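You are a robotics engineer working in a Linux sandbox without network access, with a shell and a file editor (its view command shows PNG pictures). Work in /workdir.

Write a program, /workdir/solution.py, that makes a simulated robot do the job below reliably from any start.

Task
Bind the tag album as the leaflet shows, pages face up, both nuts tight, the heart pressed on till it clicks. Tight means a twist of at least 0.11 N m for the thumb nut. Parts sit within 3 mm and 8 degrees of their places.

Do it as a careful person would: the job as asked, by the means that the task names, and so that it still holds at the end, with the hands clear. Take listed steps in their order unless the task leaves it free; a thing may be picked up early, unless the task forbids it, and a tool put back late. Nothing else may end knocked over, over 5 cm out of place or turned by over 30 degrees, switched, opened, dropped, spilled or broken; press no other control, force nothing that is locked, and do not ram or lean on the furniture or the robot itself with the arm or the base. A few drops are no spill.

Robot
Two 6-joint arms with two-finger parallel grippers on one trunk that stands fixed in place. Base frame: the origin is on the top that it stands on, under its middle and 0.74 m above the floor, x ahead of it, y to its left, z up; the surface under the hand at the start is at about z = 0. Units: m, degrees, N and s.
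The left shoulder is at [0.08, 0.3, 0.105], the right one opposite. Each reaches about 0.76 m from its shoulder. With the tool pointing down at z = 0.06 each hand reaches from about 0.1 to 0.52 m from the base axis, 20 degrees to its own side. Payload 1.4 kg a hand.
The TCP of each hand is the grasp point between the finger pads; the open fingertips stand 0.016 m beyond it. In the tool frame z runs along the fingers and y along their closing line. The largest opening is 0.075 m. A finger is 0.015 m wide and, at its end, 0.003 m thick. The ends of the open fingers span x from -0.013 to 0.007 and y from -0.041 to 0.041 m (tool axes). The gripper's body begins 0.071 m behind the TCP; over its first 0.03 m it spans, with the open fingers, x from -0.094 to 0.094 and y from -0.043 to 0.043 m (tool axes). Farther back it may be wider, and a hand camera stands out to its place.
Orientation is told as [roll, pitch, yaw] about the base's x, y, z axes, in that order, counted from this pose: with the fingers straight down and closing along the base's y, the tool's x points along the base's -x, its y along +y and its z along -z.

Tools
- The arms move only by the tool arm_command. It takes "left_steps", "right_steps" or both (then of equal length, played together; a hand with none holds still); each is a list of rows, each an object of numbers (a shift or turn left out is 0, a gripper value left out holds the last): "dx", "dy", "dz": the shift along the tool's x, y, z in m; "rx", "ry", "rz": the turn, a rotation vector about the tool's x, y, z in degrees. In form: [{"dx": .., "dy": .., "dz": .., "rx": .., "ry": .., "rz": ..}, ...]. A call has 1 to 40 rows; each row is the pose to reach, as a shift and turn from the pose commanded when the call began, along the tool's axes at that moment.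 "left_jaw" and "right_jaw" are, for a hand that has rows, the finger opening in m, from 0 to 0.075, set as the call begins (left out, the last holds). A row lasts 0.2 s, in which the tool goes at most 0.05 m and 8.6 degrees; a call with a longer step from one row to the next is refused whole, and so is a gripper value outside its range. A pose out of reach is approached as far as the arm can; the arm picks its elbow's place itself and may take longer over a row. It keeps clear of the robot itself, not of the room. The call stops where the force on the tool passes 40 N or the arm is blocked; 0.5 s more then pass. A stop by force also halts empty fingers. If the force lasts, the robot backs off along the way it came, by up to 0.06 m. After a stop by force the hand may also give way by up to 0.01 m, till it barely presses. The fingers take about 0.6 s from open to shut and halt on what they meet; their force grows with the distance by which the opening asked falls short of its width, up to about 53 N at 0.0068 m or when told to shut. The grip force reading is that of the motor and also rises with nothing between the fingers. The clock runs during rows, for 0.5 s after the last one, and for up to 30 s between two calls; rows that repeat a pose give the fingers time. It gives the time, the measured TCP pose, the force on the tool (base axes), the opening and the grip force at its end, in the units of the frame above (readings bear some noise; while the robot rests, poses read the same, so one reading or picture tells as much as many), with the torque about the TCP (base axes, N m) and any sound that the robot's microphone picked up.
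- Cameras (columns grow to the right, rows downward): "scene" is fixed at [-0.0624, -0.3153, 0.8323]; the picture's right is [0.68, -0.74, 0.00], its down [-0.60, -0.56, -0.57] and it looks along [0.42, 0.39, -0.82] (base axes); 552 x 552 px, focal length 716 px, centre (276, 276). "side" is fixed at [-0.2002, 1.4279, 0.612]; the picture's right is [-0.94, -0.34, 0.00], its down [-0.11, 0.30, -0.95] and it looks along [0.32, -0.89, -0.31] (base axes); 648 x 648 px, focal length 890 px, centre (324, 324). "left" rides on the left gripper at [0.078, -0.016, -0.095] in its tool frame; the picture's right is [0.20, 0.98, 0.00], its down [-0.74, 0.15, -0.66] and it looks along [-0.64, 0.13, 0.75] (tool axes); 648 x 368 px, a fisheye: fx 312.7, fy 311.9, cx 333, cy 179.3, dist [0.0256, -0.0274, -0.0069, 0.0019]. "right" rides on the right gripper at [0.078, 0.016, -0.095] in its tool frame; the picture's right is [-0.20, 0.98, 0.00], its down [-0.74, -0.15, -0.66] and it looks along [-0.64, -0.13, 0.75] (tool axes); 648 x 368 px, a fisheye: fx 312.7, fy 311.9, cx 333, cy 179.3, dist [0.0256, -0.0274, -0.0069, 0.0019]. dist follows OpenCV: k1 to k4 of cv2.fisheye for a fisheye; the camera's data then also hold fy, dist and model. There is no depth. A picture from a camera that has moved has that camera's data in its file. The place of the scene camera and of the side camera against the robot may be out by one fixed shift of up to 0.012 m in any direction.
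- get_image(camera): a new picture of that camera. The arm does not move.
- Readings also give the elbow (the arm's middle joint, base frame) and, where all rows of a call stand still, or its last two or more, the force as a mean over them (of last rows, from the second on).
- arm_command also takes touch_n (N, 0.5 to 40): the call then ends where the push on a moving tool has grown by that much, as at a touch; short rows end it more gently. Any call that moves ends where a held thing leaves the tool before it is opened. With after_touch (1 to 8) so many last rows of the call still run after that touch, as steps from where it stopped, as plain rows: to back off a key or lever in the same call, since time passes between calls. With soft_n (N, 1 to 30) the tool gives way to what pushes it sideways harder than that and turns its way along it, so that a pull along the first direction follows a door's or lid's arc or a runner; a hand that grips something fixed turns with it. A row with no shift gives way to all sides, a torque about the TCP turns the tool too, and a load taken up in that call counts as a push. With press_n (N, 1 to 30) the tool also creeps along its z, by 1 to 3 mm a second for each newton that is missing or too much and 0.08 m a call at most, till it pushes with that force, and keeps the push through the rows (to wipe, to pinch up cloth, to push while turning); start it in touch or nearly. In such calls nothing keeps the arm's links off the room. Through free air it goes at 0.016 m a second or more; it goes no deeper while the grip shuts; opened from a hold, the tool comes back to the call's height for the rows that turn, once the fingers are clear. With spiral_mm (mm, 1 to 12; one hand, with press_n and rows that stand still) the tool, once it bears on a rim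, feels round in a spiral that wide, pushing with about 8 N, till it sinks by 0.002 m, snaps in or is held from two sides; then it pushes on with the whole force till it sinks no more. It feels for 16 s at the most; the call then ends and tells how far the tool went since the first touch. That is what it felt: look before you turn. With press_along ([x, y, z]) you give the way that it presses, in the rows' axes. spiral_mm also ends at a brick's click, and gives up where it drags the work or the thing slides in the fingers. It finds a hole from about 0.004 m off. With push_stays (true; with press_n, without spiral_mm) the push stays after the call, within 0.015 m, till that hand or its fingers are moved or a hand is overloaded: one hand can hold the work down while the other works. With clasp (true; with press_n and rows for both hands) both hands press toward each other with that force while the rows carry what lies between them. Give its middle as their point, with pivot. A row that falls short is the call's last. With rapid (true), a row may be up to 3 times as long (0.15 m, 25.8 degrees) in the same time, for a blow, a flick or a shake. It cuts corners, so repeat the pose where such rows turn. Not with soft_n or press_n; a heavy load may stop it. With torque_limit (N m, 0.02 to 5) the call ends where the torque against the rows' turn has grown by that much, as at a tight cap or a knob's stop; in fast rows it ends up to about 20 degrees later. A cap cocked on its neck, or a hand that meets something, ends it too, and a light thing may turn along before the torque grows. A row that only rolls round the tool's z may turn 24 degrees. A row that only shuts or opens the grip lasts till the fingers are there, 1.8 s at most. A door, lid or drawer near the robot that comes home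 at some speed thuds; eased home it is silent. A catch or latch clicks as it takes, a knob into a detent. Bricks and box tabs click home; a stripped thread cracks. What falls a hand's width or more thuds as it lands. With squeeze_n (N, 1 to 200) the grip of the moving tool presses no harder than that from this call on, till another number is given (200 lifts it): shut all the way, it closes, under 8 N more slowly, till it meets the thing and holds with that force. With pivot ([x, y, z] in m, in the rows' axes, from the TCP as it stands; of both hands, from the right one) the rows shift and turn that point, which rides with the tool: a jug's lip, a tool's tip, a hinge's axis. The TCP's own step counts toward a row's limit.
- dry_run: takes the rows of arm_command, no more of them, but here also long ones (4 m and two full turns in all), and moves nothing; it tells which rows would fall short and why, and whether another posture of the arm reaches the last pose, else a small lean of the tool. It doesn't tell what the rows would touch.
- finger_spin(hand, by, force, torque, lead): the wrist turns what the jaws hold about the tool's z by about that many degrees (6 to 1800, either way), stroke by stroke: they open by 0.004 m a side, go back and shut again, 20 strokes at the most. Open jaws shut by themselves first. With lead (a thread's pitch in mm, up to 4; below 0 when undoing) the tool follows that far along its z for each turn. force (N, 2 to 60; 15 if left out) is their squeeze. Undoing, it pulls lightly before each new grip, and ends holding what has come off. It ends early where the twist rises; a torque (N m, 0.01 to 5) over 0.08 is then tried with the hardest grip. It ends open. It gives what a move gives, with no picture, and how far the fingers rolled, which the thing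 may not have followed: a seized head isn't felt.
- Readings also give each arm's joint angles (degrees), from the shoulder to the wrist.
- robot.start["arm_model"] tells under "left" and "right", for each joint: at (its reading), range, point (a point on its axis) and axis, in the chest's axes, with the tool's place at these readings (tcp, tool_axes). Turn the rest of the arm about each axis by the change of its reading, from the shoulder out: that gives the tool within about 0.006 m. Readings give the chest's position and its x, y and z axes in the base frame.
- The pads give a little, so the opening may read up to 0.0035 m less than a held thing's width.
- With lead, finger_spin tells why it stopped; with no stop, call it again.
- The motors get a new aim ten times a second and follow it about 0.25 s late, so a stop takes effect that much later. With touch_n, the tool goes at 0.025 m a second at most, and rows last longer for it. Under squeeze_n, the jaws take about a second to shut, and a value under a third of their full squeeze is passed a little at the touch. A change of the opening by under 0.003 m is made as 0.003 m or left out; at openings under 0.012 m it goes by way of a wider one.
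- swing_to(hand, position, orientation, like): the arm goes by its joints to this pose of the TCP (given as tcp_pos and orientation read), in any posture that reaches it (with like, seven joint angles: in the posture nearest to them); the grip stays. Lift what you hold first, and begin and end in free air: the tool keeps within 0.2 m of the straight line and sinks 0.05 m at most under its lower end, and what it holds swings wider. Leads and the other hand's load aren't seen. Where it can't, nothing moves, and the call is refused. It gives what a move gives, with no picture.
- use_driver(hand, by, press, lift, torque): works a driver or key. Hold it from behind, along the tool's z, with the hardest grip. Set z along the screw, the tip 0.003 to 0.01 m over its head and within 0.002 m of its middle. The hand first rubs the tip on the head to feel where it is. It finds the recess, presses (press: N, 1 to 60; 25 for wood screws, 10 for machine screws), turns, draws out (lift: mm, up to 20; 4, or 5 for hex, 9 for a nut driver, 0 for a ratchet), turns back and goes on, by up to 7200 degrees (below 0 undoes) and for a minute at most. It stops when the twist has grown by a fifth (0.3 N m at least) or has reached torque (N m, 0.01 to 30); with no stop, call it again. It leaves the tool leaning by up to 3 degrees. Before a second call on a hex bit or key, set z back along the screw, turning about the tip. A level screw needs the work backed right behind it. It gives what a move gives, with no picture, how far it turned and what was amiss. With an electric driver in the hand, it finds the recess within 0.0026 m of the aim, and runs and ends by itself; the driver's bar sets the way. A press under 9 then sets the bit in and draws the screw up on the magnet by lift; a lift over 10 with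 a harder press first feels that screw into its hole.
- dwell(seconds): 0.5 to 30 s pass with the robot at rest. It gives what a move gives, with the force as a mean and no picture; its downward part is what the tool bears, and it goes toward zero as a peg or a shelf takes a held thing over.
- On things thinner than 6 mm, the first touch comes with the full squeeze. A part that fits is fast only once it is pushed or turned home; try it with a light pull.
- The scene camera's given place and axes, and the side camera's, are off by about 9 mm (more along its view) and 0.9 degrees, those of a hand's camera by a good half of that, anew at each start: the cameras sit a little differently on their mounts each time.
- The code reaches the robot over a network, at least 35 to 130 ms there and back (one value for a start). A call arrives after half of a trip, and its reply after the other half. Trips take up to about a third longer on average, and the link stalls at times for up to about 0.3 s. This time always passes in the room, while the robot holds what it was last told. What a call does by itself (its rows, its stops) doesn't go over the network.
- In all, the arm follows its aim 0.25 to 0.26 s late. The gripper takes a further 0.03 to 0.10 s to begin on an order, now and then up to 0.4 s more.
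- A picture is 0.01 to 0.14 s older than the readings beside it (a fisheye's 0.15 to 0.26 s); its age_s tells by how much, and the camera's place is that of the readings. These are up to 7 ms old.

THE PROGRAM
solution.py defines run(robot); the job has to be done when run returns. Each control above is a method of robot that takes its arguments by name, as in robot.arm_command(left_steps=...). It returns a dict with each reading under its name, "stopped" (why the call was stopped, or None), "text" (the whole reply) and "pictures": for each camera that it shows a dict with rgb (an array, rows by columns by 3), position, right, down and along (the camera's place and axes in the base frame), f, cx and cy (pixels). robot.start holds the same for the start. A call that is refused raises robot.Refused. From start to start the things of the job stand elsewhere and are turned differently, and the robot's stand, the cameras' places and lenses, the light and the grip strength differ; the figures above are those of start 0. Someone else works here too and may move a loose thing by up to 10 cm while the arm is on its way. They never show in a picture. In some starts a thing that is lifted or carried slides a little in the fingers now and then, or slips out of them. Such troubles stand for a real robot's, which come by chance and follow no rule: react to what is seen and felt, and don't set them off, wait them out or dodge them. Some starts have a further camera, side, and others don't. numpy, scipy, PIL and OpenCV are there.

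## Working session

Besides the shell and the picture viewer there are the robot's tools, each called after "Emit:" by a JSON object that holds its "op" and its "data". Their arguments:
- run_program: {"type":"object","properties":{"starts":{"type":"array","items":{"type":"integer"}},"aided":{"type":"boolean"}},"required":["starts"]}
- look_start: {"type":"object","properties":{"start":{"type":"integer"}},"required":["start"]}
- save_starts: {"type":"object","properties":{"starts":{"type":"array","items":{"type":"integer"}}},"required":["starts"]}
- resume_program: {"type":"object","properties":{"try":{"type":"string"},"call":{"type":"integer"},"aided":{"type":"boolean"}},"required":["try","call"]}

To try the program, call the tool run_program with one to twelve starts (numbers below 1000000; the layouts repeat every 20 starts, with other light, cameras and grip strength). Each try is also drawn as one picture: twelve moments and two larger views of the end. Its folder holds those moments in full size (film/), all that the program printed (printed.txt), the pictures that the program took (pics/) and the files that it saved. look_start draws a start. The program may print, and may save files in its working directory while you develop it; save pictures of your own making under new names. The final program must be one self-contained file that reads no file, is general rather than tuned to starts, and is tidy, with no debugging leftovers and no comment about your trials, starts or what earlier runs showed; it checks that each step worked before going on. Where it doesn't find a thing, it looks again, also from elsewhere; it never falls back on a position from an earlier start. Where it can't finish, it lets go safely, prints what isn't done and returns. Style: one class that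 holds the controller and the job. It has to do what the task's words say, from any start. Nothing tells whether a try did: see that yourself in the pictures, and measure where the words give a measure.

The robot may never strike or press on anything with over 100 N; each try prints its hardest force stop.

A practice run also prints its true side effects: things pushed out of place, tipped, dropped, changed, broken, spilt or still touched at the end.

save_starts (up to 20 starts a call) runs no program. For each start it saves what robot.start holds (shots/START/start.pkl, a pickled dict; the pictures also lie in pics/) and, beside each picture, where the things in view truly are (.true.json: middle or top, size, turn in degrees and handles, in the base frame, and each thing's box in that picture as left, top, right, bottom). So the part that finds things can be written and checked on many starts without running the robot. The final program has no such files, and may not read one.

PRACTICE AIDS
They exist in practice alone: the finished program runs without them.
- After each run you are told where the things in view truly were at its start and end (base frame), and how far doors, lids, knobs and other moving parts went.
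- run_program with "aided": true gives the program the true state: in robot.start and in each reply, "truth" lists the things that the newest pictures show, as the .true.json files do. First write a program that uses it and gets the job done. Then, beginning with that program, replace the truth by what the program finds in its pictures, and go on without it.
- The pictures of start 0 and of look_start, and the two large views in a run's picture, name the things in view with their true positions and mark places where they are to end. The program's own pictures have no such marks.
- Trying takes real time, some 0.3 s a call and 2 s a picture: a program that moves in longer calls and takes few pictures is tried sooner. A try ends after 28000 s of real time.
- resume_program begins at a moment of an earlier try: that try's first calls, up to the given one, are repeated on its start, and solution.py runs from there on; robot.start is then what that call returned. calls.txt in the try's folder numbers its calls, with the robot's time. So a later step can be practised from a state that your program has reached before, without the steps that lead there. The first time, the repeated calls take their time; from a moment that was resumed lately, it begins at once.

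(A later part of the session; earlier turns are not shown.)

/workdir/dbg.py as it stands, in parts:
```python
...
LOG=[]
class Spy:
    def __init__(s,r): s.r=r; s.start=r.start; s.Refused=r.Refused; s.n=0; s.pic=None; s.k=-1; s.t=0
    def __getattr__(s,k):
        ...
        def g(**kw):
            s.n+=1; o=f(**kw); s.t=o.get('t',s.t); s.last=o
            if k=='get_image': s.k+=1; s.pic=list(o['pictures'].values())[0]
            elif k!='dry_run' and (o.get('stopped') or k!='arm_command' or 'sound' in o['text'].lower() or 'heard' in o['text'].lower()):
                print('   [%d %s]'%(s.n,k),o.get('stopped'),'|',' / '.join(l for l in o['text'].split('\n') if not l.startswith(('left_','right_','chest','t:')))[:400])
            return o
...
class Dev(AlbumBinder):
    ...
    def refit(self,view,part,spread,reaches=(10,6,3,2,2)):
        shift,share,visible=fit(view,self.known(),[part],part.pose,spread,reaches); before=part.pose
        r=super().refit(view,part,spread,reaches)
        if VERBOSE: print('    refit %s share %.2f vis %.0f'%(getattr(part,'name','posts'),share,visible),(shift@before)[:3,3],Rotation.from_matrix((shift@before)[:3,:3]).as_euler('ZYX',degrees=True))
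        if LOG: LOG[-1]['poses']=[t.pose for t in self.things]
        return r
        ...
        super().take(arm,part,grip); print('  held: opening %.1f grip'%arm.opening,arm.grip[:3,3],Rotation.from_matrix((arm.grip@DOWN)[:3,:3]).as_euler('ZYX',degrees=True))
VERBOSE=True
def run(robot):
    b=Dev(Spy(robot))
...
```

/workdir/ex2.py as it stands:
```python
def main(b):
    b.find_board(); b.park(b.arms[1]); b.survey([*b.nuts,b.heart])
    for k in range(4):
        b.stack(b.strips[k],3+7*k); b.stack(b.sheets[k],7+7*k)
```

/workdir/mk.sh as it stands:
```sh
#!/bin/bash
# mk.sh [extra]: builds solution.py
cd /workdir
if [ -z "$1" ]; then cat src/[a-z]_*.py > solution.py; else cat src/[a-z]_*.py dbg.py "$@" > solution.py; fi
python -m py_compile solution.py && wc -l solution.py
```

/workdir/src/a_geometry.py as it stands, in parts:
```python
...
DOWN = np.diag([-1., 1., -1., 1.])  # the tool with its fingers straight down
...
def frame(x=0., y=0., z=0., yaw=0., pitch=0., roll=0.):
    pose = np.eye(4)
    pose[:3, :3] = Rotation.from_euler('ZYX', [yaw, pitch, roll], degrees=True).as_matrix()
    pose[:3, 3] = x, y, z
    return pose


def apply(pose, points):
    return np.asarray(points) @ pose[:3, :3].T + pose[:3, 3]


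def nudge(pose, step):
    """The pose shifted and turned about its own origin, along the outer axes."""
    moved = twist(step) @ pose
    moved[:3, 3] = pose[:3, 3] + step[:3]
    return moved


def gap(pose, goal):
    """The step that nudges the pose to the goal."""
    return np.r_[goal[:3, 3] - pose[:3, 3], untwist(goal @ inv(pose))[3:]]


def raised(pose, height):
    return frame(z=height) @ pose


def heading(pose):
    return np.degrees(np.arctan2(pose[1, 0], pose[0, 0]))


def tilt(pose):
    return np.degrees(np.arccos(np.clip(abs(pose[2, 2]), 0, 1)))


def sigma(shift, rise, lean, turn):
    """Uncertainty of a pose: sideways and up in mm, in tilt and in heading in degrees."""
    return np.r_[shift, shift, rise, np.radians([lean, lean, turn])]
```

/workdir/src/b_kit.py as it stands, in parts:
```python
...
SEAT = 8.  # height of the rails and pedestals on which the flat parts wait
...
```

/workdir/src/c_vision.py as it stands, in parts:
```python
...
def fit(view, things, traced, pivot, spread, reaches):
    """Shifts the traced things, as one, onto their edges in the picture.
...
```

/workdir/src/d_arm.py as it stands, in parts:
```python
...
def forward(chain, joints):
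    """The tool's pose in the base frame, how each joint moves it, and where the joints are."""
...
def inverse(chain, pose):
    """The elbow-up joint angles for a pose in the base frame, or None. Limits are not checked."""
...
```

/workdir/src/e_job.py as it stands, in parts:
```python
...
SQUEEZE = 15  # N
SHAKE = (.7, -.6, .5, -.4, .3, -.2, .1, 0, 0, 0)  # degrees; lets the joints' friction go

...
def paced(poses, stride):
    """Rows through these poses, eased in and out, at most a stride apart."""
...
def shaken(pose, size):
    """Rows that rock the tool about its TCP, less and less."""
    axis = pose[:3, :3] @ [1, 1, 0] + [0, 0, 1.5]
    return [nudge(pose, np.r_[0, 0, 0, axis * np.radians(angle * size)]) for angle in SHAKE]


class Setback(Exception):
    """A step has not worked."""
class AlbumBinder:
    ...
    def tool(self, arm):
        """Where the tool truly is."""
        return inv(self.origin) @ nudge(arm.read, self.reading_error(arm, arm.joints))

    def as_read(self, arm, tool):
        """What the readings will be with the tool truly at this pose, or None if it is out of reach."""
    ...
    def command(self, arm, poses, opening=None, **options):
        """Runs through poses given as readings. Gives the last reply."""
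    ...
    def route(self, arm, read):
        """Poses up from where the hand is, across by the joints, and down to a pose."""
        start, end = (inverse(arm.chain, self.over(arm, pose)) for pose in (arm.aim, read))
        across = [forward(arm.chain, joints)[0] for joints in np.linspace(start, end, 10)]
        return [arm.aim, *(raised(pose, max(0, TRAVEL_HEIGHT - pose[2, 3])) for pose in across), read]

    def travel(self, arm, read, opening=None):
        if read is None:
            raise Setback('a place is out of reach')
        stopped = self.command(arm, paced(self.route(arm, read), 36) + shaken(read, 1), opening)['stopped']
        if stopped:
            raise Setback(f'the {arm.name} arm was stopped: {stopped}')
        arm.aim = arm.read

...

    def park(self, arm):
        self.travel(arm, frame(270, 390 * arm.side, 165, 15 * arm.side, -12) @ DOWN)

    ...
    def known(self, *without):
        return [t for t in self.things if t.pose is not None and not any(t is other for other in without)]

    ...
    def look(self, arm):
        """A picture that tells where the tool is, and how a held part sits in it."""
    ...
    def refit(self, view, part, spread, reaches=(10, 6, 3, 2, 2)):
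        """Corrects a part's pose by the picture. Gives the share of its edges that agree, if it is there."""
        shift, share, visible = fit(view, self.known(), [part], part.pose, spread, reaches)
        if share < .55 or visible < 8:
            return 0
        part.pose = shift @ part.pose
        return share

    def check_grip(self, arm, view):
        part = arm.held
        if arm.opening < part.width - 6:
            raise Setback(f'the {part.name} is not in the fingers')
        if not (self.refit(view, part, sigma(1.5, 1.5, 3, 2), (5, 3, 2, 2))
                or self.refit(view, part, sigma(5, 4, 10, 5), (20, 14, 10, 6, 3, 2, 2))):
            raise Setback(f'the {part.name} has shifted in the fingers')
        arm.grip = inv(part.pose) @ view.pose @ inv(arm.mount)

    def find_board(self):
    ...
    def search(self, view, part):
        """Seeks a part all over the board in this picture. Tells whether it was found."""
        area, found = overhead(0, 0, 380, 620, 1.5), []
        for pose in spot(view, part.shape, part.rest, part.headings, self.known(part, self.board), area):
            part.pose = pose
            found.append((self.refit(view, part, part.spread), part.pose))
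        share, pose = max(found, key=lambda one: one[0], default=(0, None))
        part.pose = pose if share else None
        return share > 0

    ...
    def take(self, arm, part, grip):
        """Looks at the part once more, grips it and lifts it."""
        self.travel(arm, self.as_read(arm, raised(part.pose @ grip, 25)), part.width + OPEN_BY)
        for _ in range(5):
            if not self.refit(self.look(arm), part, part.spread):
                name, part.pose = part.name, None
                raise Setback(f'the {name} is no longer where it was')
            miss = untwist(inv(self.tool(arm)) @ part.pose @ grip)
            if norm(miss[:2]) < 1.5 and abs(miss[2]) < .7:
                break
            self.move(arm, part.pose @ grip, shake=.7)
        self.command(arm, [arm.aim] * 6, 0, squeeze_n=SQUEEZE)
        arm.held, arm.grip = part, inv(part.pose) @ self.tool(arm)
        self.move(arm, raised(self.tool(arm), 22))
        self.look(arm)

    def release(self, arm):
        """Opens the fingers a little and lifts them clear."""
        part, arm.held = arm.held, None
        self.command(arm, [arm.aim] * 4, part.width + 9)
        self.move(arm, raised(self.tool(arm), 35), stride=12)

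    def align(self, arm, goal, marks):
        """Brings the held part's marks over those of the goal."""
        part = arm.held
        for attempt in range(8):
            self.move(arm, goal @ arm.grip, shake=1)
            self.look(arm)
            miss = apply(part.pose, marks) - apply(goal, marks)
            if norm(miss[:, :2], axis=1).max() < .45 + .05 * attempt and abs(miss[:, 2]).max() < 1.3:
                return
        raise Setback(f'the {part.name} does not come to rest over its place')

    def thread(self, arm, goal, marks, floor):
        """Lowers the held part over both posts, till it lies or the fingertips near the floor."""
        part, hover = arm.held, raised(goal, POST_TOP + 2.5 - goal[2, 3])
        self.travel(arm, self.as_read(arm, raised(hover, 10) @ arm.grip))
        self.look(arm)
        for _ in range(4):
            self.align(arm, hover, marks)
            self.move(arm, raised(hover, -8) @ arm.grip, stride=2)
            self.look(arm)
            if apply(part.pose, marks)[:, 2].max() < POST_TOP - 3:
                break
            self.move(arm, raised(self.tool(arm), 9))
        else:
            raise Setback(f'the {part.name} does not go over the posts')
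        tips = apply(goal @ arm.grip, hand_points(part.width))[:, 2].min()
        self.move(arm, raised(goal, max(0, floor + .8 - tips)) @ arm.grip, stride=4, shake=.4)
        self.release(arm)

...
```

View /workdir/v/a.png

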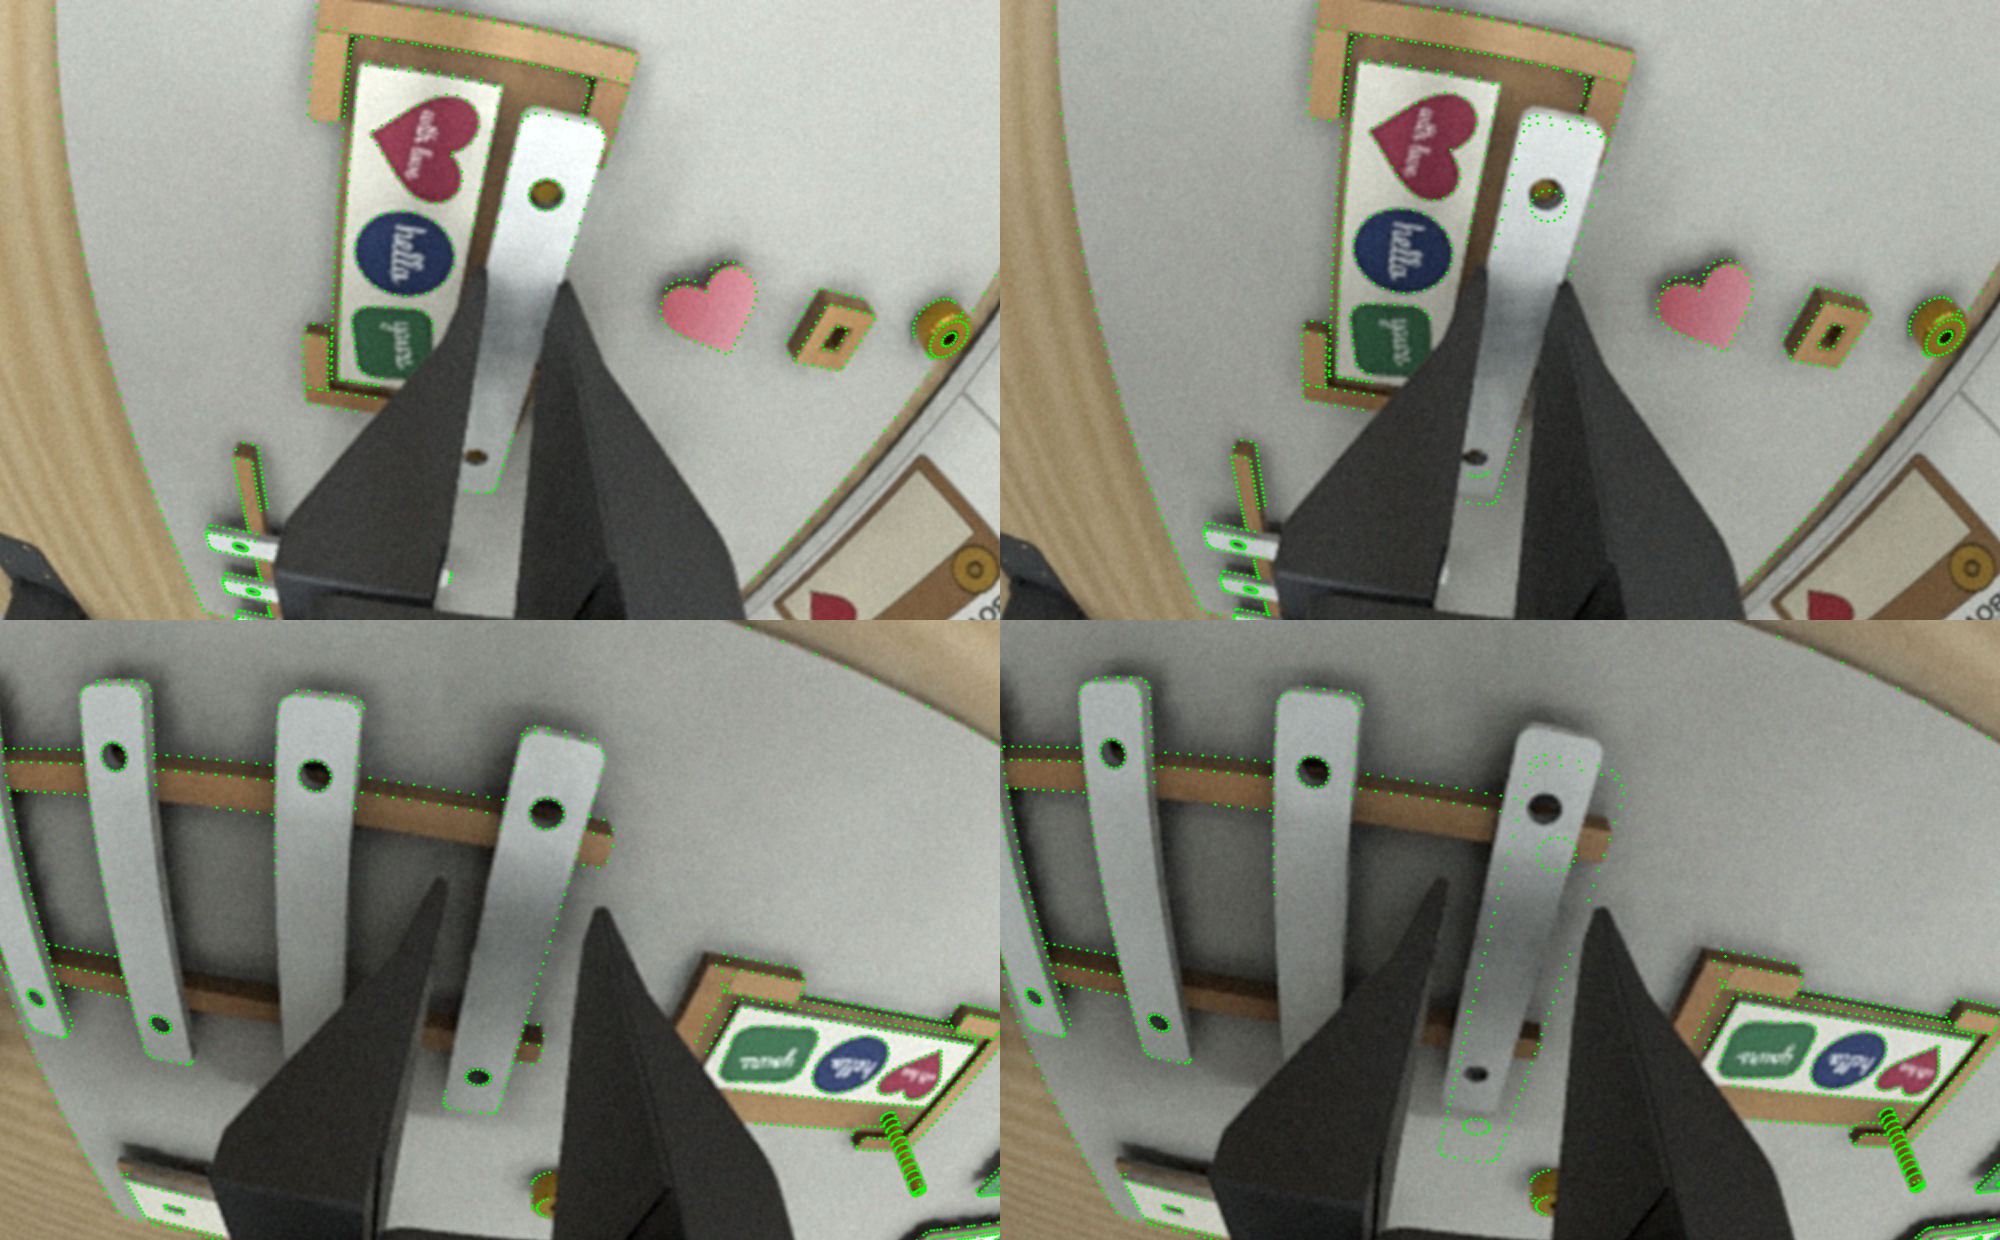

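```bash
cd /workdir && python - <<'EOF'
s=open('dbg.py').read()
s=s.replace("        if LOG: LOG[-1]['poses']","        if LOG and LOG[-1]['k']==self.robot.k: LOG[-1]['poses']")
open('dbg.py','w').write(s)
EOF
cat > ex3.py <<'EOF'
def main(b):
    rng=np.random.default_rng(0)
    def rot(pose,A,ax=(1,1,0),v=1.5):
        axis=pose[:3,:3]@ax+[0,0,v]
        return [nudge(pose,np.r_[0,0,0,axis*np.radians(a)]) for a in A]
    def jnt(arm,pose,A,p):
        J=forward(arm.chain,inverse(arm.chain,pose))[1]
        return [nudge(pose,J@np.radians(np.array(p)*a)) for a in A]
    S=np.array(SHAKE); Lg=np.r_[np.linspace(1,.08,12)*(-1.)**np.arange(12),0,0,0]; D=np.r_[np.repeat([.6,-.48,.36,-.26,.16,-.08],2),0,0,0]
    V={'none':lambda a,p:[p]*4,'rot':lambda a,p:rot(p,S),'rot1.6':lambda a,p:rot(p,S*1.6),'rotlong':lambda a,p:rot(p,Lg),'rotD':lambda a,p:rot(p,D),'rotD1.6':lambda a,p:rot(p,D*1.6),
       'jnt':lambda a,p:jnt(a,p,S,[1,1,-1,1,1,2]),'jntlong':lambda a,p:jnt(a,p,Lg*.7,[1,1,-1,1,1,2]),'jntD':lambda a,p:jnt(a,p,D*.8,[1,1,-1,1,1,2])}
    for arm,T in((b.arms[0],frame(356,84,67,-90)@DOWN),(b.arms[1],frame(256,-20,67,90)@DOWN)):
        b.travel(arm,T); 
        for name,f in V.items():
            E=[]
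            for k in range(10):
                P=nudge(T,np.r_[rng.normal(0,1.5,3),np.radians(rng.normal(0,.2,3))])
                b.command(arm,[P]+f(arm,P)); E.append(gap(P,arm.read)*np.repeat([1,57.3],3))
            print(arm.name,'%8s'%name,'sd',np.std(E,0),'mean',np.mean(E,0)[:3])
        b.park(arm)
EOF
./mk.sh ex3.py
```

```text
1061 solution.py
```

Emit:
{"op": "run_program", "data": {"starts": [0,3]}}

```text
start 0: the program ran to its end; ended at 614 s after 184 calls; force stops 0; side effects: none; picture: runs/011_start0/film.png
truly, at the start (base frame, m): spine strip middle [0.307, -0.045, 0.021], turned 0.0 degrees; album page middle [0.377, 0.27, 0.022], turned -90.0 degrees; spine strip middle [0.307, -0.091, 0.021], turned 0.0 degrees; album page middle [0.277, 0.27, 0.022], turned -90.0 degrees; spine strip middle [0.307, -0.137, 0.021], turned 0.0 degrees; album page middle [0.472, 0.27, 0.022], turned -90.0 degrees; spine strip middle [0.307, -0.183, 0.021], turned 0.0 degrees; album front cover middle [0.467, -0.125, 0.023], turned -90.0 degrees; thumb nut middle [0.415, -0.004, 0.017], turned -146.0 degrees; thumb nut middle [0.505, 0.083, 0.017], turned 89.0 degrees; heart brad middle [0.417, 0.07, 0.018], turned 41.0 degrees; folded teal t-shirt middle [0.332, -0.334, 0.03], turned -89.0 degrees; folded teal t-shirt middle [0.338, -0.329, 0.01], turned -91.0 degrees; yellow t-shirt middle [0.364, 0.483, 0.037], its own corners (two of the hem, then the upper outer ends) [[0.378, 0.434, 0.005], [0.318, 0.452, 0.006], [0.277, 0.481, 0.005], [0.377, 0.518, 0.006]], the middle of its top edge [0.318, 0.465, 0.051], 18% lying open; t-shirt basket middle [0.352, 0.48, 0.033], turned 0.0 degrees; album kit board middle [0.372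, 0.07, 0.01], turned -90.0 degrees
truly, at the end (base frame, m): spine strip middle [0.307, -0.045, 0.021], turned 0.0 degrees; album page middle [0.377, 0.27, 0.022], turned -90.0 degrees; spine strip middle [0.307, -0.091, 0.021], turned 0.0 degrees; album page middle [0.277, 0.27, 0.022], turned -90.0 degrees; spine strip middle [0.307, -0.137, 0.021], turned 0.0 degrees; album page middle [0.472, 0.27, 0.022], turned -90.0 degrees; spine strip middle [0.307, -0.183, 0.021], turned 0.0 degrees; album front cover middle [0.467, -0.125, 0.023], turned -90.0 degrees; thumb nut middle [0.415, -0.004, 0.017], turned -146.0 degrees; thumb nut middle [0.505, 0.083, 0.017], turned 89.0 degrees; heart brad middle [0.417, 0.07, 0.018], turned 41.0 degrees; folded teal t-shirt middle [0.332, -0.334, 0.03], turned -89.0 degrees; folded teal t-shirt middle [0.338, -0.329, 0.01], turned -91.0 degrees; yellow t-shirt middle [0.364, 0.483, 0.037], its own corners (two of the hem, then the upper outer ends) [[0.378, 0.434, 0.005], [0.318, 0.452, 0.006], [0.277, 0.481, 0.005], [0.377, 0.518, 0.006]], the middle of its top edge [0.318, 0.465, 0.051], 18% lying open; t-shirt basket middle [0.352, 0.48, 0.033], turned 0.0 degrees; album back cover middle [0.337, 0.07, 0.029], turned -90.0 degrees
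left     none sd [0.87 0.69 1.22 0.15 0.23 0.11] mean [ 0.66 -0.6   0.26]
left      rot sd [0.37 0.38 0.42 0.1  0.1  0.11] mean [ 0.08 -0.27 -0.19]
left   rot1.6 sd [0.42 0.66 0.42 0.09 0.11 0.12] mean [ 0.06 -0.36 -0.11]
left  rotlong sd [0.32 0.44 0.54 0.08 0.11 0.07] mean [ 0.24 -0.48 -0.19]
left     rotD sd [0.56 0.48 0.57 0.09 0.08 0.1 ] mean [ 0.61 -0.2  -0.34]
left  rotD1.6 sd [0.4  0.52 0.71 0.08 0.14 0.08] mean [ 0.54 -0.49 -0.33]
left      jnt sd [0.36 0.51 0.5  0.07 0.08 0.09] mean [ 0.23 -0.51 -0.27]
left  jntlong sd [0.37 0.29 0.28 0.06 0.08 0.07] mean [-0.03 -0.74 -0.06]
left     jntD sd [0.54 0.38 0.43 0.08 0.12 0.06] mean [-0.05 -0.52 -0.38]
right     none sd [0.53 0.38 1.13 0.13 0.14 0.17] mean [-0.03  0.01  0.39]
right      rot sd [0.46 0.56 0.8  0.13 0.13 0.05] mean [ 0.19  0.07 -0.99]
right   rot1.6 sd [0.23 0.25 0.59 0.07 0.1  0.12] mean [-0.05  0.14 -0.88]
right  rotlong sd [0.32 0.32 0.86 0.12 0.1  0.12] mean [ 0.08  0.52 -0.58]
right     rotD sd [0.4  0.34 0.86 0.12 0.16 0.08] mean [-0.12  0.28 -0.87]
right  rotD1.6 sd [0.4  0.34 0.51 0.1  0.11 0.05] mean [-0.19  0.53 -0.76]
right      jnt sd [0.41 0.45 0.27 0.09 0.09 0.08] mean [-0.13  0.06 -0.89]
right  jntlong sd [0.27 0.25 0.55 0.1  0.11 0.09] mean [-0.18  0.17 -0.73]
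right     jntD sd [0.27 0.4  0.39 0.1  0.11 0.05] mean [-0.53  0.05 -0.83]
cpu 1.516843052 t 614.0

start 3: the program ran to its end; ended at 604 s after 184 calls; force stops 0; side effects: none; picture: runs/011_start3/film.png
truly, at the start (base frame, m): spine strip middle [0.257, -0.045, 0.021], turned 0.0 degrees; album page middle [0.327, 0.27, 0.022], turned -90.0 degrees; spine strip middle [0.257, -0.091, 0.021], turned 0.0 degrees; album page middle [0.227, 0.27, 0.022], turned -90.0 degrees; spine strip middle [0.257, -0.137, 0.021], turned 0.0 degrees; album page middle [0.422, 0.27, 0.022], turned -90.0 degrees; spine strip middle [0.257, -0.183, 0.021], turned 0.0 degrees; album front cover middle [0.417, -0.125, 0.023], turned -90.0 degrees; thumb nut middle [0.38, 0.162, 0.017], turned -80.0 degrees; thumb nut middle [0.341, -0.091, 0.017], turned 103.0 degrees; heart brad middle [0.46, 0.146, 0.018], turned -24.0 degrees; folded teal t-shirt middle [0.282, -0.334, 0.03], turned -89.0 degrees; folded teal t-shirt middle [0.288, -0.329, 0.01], turned -91.0 degrees; yellow t-shirt middle [0.314, 0.483, 0.037], its own corners (two of the hem, then the upper outer ends) [[0.328, 0.434, 0.005], [0.268, 0.452, 0.006], [0.227, 0.481, 0.005], [0.327, 0.518, 0.006]], the middle of its top edge [0.268, 0.465, 0.051], 18% lying open; t-shirt basket middle [0.302, 0.48, 0.033], turned 0.0 degrees; album kit board middle [0.322, 0.07, 0.01], turned -90.0 degrees
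truly, at the end (base frame, m): spine strip middle [0.257, -0.045, 0.021], turned 0.0 degrees; album page middle [0.327, 0.27, 0.022], turned -90.0 degrees; spine strip middle [0.257, -0.091, 0.021], turned 0.0 degrees; album page middle [0.227, 0.27, 0.022], turned -90.0 degrees; spine strip middle [0.257, -0.137, 0.021], turned 0.0 degrees; album page middle [0.422, 0.27, 0.022], turned -90.0 degrees; spine strip middle [0.257, -0.183, 0.021], turned 0.0 degrees; album front cover middle [0.417, -0.125, 0.023], turned -90.0 degrees; thumb nut middle [0.38, 0.162, 0.017], turned -80.0 degrees; thumb nut middle [0.341, -0.091, 0.017], turned 103.0 degrees; heart brad middle [0.46, 0.146, 0.018], turned -24.0 degrees; folded teal t-shirt middle [0.282, -0.334, 0.03], turned -89.0 degrees; yellow t-shirt middle [0.314, 0.483, 0.037], its own corners (two of the hem, then the upper outer ends) [[0.328, 0.434, 0.005], [0.268, 0.452, 0.006], [0.227, 0.481, 0.005], [0.327, 0.518, 0.006]], the middle of its top edge [0.268, 0.465, 0.051], 18% lying open; folded teal t-shirt middle [0.288, -0.329, 0.01], turned -91.0 degrees; t-shirt basket middle [0.302, 0.48, 0.033], turned 0.0 degrees; album back cover middle [0.287, 0.07, 0.029], turned -90.0 degrees
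left     none sd [0.67 1.05 1.28 0.11 0.22 0.15] mean [-0.33 -0.24  0.08]
left      rot sd [0.47 0.5  0.32 0.1  0.04 0.13] mean [-0.91 -0.34 -0.43]
left   rot1.6 sd [0.38 0.52 0.52 0.09 0.1  0.1 ] mean [-0.37 -0.43 -0.33]
left  rotlong sd [0.39 0.56 0.5  0.1  0.12 0.1 ] mean [-0.48 -0.33 -0.  ]
left     rotD sd [0.52 0.61 0.87 0.08 0.12 0.12] mean [-0.34 -0.49 -0.37]
left  rotD1.6 sd [0.59 0.56 0.37 0.11 0.1  0.1 ] mean [-0.31 -0.61 -0.49]
left      jnt sd [0.39 0.3  0.6  0.1  0.11 0.1 ] mean [-0.46 -0.69 -0.37]
left  jntlong sd [0.29 0.42 0.2  0.1  0.08 0.13] mean [-0.37 -0.54 -0.11]
left     jntD sd [0.31 0.32 0.42 0.07 0.09 0.14] mean [-0.68 -0.8  -0.31]
right     none sd [0.52 0.52 1.36 0.15 0.15 0.16] mean [-0.   -0.53 -0.38]
right      rot sd [0.17 0.38 0.69 0.14 0.11 0.07] mean [-0.64 -0.65 -0.8 ]
right   rot1.6 sd [0.27 0.31 0.75 0.1  0.09 0.05] mean [-0.98 -0.85 -1.08]
right  rotlong sd [0.34 0.25 0.39 0.08 0.11 0.13] mean [-0.56 -0.6  -0.76]
right     rotD sd [0.29 0.31 0.75 0.1  0.08 0.09] mean [-0.75 -0.56 -0.86]
right  rotD1.6 sd [0.19 0.48 0.44 0.1  0.07 0.09] mean [-0.93 -0.51 -0.68]
right      jnt sd [0.41 0.49 0.35 0.07 0.12 0.08] mean [-0.9  -0.78 -0.96]
right  jntlong sd [0.3  0.4  0.44 0.12 0.13 0.09] mean [-0.89 -0.74 -0.82]
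right     jntD sd [0.46 0.47 0.48 0.1  0.09 0.07] mean [-1.17 -0.85 -1.1 ]
cpu 1.591329282 t 604.3
```

```bash
cd /workdir && python - <<'EOF'
s=open('src/e_job.py').read()
s=s.replace("SHAKE = (.7, -.6, .5, -.4, .3, -.2, .1, 0, 0, 0)","SHAKE = (.9, -.8, .7, -.6, .5, -.42, .34, -.26, .18, -.1, 0, 0, 0)")
a=s.index("    def travel("); b=s.index("    def park(")
s=s[:a]+'''    def settle(self, arm, poses, shake, opening=None, **options):
        """Runs through the poses and rocks to rest. The next move makes up for what it ends short."""
        reply = self.command(arm, poses + shaken(poses[-1], shake), opening, **options)
        if reply['stopped']:
            raise Setback(f"the {arm.name} arm was stopped: {reply['stopped']}")
        short = gap(arm.aim, arm.read)
        arm.aim = nudge(arm.aim, short * (1 if norm(short[:3]) > 2.5 else .5))

    def travel(self, arm, read, opening=None):
        """Takes the tool over the kit to a pose given as a reading."""
        if read is None:
            raise Setback('a place is out of reach')
        self.settle(arm, paced(self.route(arm, read), 36), .8, opening)

    def approach(self, arm, tool, stride):
        read = self.as_read(arm, tool)
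        if read is None:
            raise Setback('a place is out of reach')
        return paced([arm.aim, read], stride)

    def move(self, arm, tool, shake=1., stride=8):
        """Takes the tool straight to a true pose near by."""
        self.settle(arm, self.approach(arm, tool, stride), shake)

'''+s[b:]
s=s.replace("self.move(arm, goal @ arm.grip, shake=1)","self.move(arm, goal @ arm.grip)").replace("< .45 + .05 * attempt","< .6 + .06 * attempt")
s=s.replace("self.move(arm, raised(hover, -8) @ arm.grip, stride=2)","self.move(arm, raised(hover, -9) @ arm.grip, .6, 2)")
s=s.replace("self.move(arm, raised(self.tool(arm), 9))","self.move(arm, raised(self.tool(arm), 10), .5)")
s=s.replace("stride=4, shake=.4)",".6, 4)").replace("shake=.7)",".8)").replace("raised(self.tool(arm), 35), stride=12)","raised(self.tool(arm), 35), .5, 12)")
s=s.replace('''        shift, share, visible = fit(view, self.known(), [part], part.pose, spread, reaches)
        if share < .55 or visible < 8:
            return 0
        part.pose = shift @ part.pose
        return share
''','''        shift, share, visible = fit(view, self.known(), [part], part.pose, spread, reaches)
        if share < .55 or visible < 8:
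            return 0
        part.pose = shift @ part.pose
        return share

    def see(self, view, part):
        """Like refit, for a loose part. One that lies flat on the board or on its seat is taken to lie just so."""
        share = self.refit(view, part, part.spread)
        for level in (0, SEAT):
            if share and tilt(part.pose) < 2.5 and abs(part.pose[2, 3] - level) < 1.6:
                part.pose = frame(*part.pose[:2, 3], level, heading(part.pose))
                self.refit(view, part, sigma(2, .02, .02, 2), (4, 2))
        return share
''')
s=s.replace("self.refit(view, part, part.spread), part.pose","self.see(view, part), part.pose").replace("self.refit(self.look(arm), part, part.spread)","self.see(self.look(arm), part)")
open('src/e_job.py','w').write(s)
s=open('dbg.py').read()
s=s.replace("s.k+=1; s.pic=","s.k+=1; s.truth=o.get('truth'); s.pic=")
s=s.replace("        if VERBOSE: print('    refit","        if VERBOSE and (r or len(reaches)!=5): print('    refit")
s=s.replace("as_euler('ZYX',degrees=True))\n        if LOG","as_euler('ZYX',degrees=True),self.versus(part) if r else '')\n        if LOG")
s=s.replace("VERBOSE=True\n",'''    def versus(self,part):
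        T=self.robot.truth
        if not T or not hasattr(part,'name'): return ''
        B=[t for t in self.robot.start['truth'] if 'board' in t['name']]
        if not B: return ''
        mid={'spine strip':2,'front cover':4.5,'thumb nut':6,'heart':2}.get(part.name,3.25)
        c=apply(part.pose,[0,0,mid])+np.r_[np.array(B[0]['centre'][:2])*1000,11]
        d=min((c-np.array(t['centre'])*1000 for t in T),key=norm)
        return 'vs %s'%d if norm(d)<8 else ''
VERBOSE=True
''')
s=s.replace("s.pic=None;","s.pic=None; s.truth=None;")
open('dbg.py','w').write(s)
EOF
./mk.sh ex2.py
```

```text
1069 solution.py
```

Emit:
{"op": "run_program", "data": {"starts": [0], "aided": true}}

```text
start 0: the program ran to its end; ended at 453 s after 164 calls; force stops 0; side effects: none; picture: runs/012_start0/film.png
truly, at the start (base frame, m): spine strip middle [0.307, -0.045, 0.021], turned 0.0 degrees; album page middle [0.377, 0.27, 0.022], turned -90.0 degrees; spine strip middle [0.307, -0.091, 0.021], turned 0.0 degrees; album page middle [0.277, 0.27, 0.022], turned -90.0 degrees; spine strip middle [0.307, -0.137, 0.021], turned 0.0 degrees; album page middle [0.472, 0.27, 0.022], turned -90.0 degrees; spine strip middle [0.307, -0.183, 0.021], turned 0.0 degrees; album front cover middle [0.467, -0.125, 0.023], turned -90.0 degrees; thumb nut middle [0.415, -0.004, 0.017], turned -146.0 degrees; thumb nut middle [0.505, 0.083, 0.017], turned 89.0 degrees; heart brad middle [0.417, 0.07, 0.018], turned 41.0 degrees; folded teal t-shirt middle [0.332, -0.334, 0.03], turned -89.0 degrees; folded teal t-shirt middle [0.338, -0.329, 0.01], turned -91.0 degrees; yellow t-shirt middle [0.364, 0.483, 0.037], its own corners (two of the hem, then the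 upper outer ends) [[0.378, 0.434, 0.005], [0.318, 0.452, 0.006], [0.277, 0.481, 0.005], [0.377, 0.518, 0.006]], the middle of its top edge [0.318, 0.465, 0.051], 18% lying open; t-shirt basket middle [0.352, 0.48, 0.033], turned 0.0 degrees; album kit board middle [0.372, 0.07, 0.01], turned -90.0 degrees
truly, at the end (base frame, m): spine strip middle [0.356, 0.07, 0.015], turned -90.0 degrees; album page middle [0.338, 0.07, 0.021], turned -90.0 degrees; spine strip middle [0.357, 0.07, 0.022], turned -90.0 degrees; album page middle [0.337, 0.07, 0.028], turned -90.0 degrees; spine strip middle [0.356, 0.071, 0.029], turned 90.0 degrees; album page middle [0.338, 0.07, 0.04], turned -90.0 degrees; spine strip middle [0.307, -0.183, 0.021], turned 0.0 degrees; album front cover middle [0.467, -0.125, 0.023], turned -90.0 degrees; thumb nut middle [0.415, -0.004, 0.017], turned -146.0 degrees; thumb nut middle [0.505, 0.083, 0.017], turned 89.0 degrees; heart brad middle [0.417, 0.07, 0.018], turned 41.0 degrees; album back cover middle [0.337, 0.07, 0.029], turned -90.0 degrees; album kit board middle [0.372, 0.07, 0.01], turned -90.0 degrees; folded teal t-shirt middle [0.332, -0.334, 0.03], turned -89.0 degrees; folded teal t-shirt middle [0.338, -0.329, 0.01], turned -91.0 degrees; album leaflet middle [0.638, 0.053, 0.133], turned -91.0 degrees
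03 -0.14 -0.1 ]
  look 144 right True tcp [-16.55  -2.24  73.92] err [-0.4   0.15  0.04] [-0.04 -0.04 -0.05]
    refit spine strip share 0.97 vis 25 [-16.05  -0.37  18.42] [179.93   0.56   0.5 ] vs [-0.07 -1.35  2.42]
    refit posts share 0.96 vis 11 [-34.84  -0.02   0.  ] [-0.13 -0.    0.  ] 
TAKE 147 pink page left grip [  0. -20.  15.] [-90.   0.   0.]
  look 149 left True tcp [100.72 180.74  46.67] err [0.56 0.8  0.06] [-0.09 -0.03  0.19]
    refit pink page share 0.91 vis 195 [100.01 200.03   8.06] [ 0.01 -0.06 -0.03] vs [0.   0.03 0.31]
    refit pink page share 0.91 vis 195 [100.01 200.     8.  ] [ 0.01 -0.   -0.  ] vs [ 0.01 -0.    0.25]
  look 151 left True tcp [100.3  179.81  23.49] err [ 0.12 -0.52 -0.21] [ 0.04  0.02 -0.16]
    refit pink page share 0.91 vis 198 [100.01 200.02   8.03] [ 0.01  0.02 -0.05] vs [0.01 0.02 0.28]
    refit pink page share 0.92 vis 198 [100.01 200.     8.  ] [ 0.02 -0.   -0.  ] vs [ 0.01 -0.    0.25]
    refit pink page share 0.89 vis 181 [ 99.99 199.77  29.3 ] [-0.08  0.01  0.1 ] vs [-0.01 -0.24  0.55]
  look 154 left True tcp [ 99.95 179.45  44.21] err [-0.06  0.24  0.73] [0.17 0.11 0.01]
  held: opening 55.6 grip [ -0.02 -20.29  14.94] [-90.17   0.04  -0.22]
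    refit pink page share 0.85 vis 181 [-34.3    0.72  48.23] [ 0.01 -0.15  0.01] vs [-0.31 -0.28  0.48]
  look 156 left True tcp [-34.33 -19.54  63.21] err [ 0.1   0.05 -0.03] [-0.07 -0.04  0.02]
    refit pink page share 0.88 vis 182 [-34.45  -0.23  39.76] [0.06 0.16 0.2 ] vs [-0.45 -0.24  1.01]
  look 158 left True tcp [-34.42 -20.57  54.65] err [ 0.13 -0.08 -0.03] [-0.08  0.04  0.04]
    refit pink page share 0.89 vis 153 [-35.21   0.6   30.21] [-0.15 -0.25  0.08] vs [-0.22 -0.41  0.46]
  look 160 left True tcp [-35.31 -19.62  45.18] err [-0.17  0.16  0.01] [ 0.05 -0.06  0.03]
  look 164 left False tcp [-35.14 -20.21  70.18] err [0. 0. 0.] [-0. -0. -0.]
Traceback (most recent call last):
  File "solution.py", line 1063, in run
    try: main(b)
         ~~~~^^^
  File "solution.py", line 1069, in main
    b.stack(b.strips[k],3+7*k); b.stack(b.sheets[k],7+7*k)
                                ~~~~~~~^^^^^^^^^^^^^^^^^^^
  File "solution.py", line 1002, in stack
    view = self.look(arm)
  File "solution.py", line 1036, in look
    v=super().look(arm); ok=True; return v
  File "solution.py", line 804, in look
    raise Setback(f'the {arm.name} camera cannot make out the kit')
<run_path>.Setback: the left camera cannot make out the kit

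cpu 34.726879353 t 452.9
```

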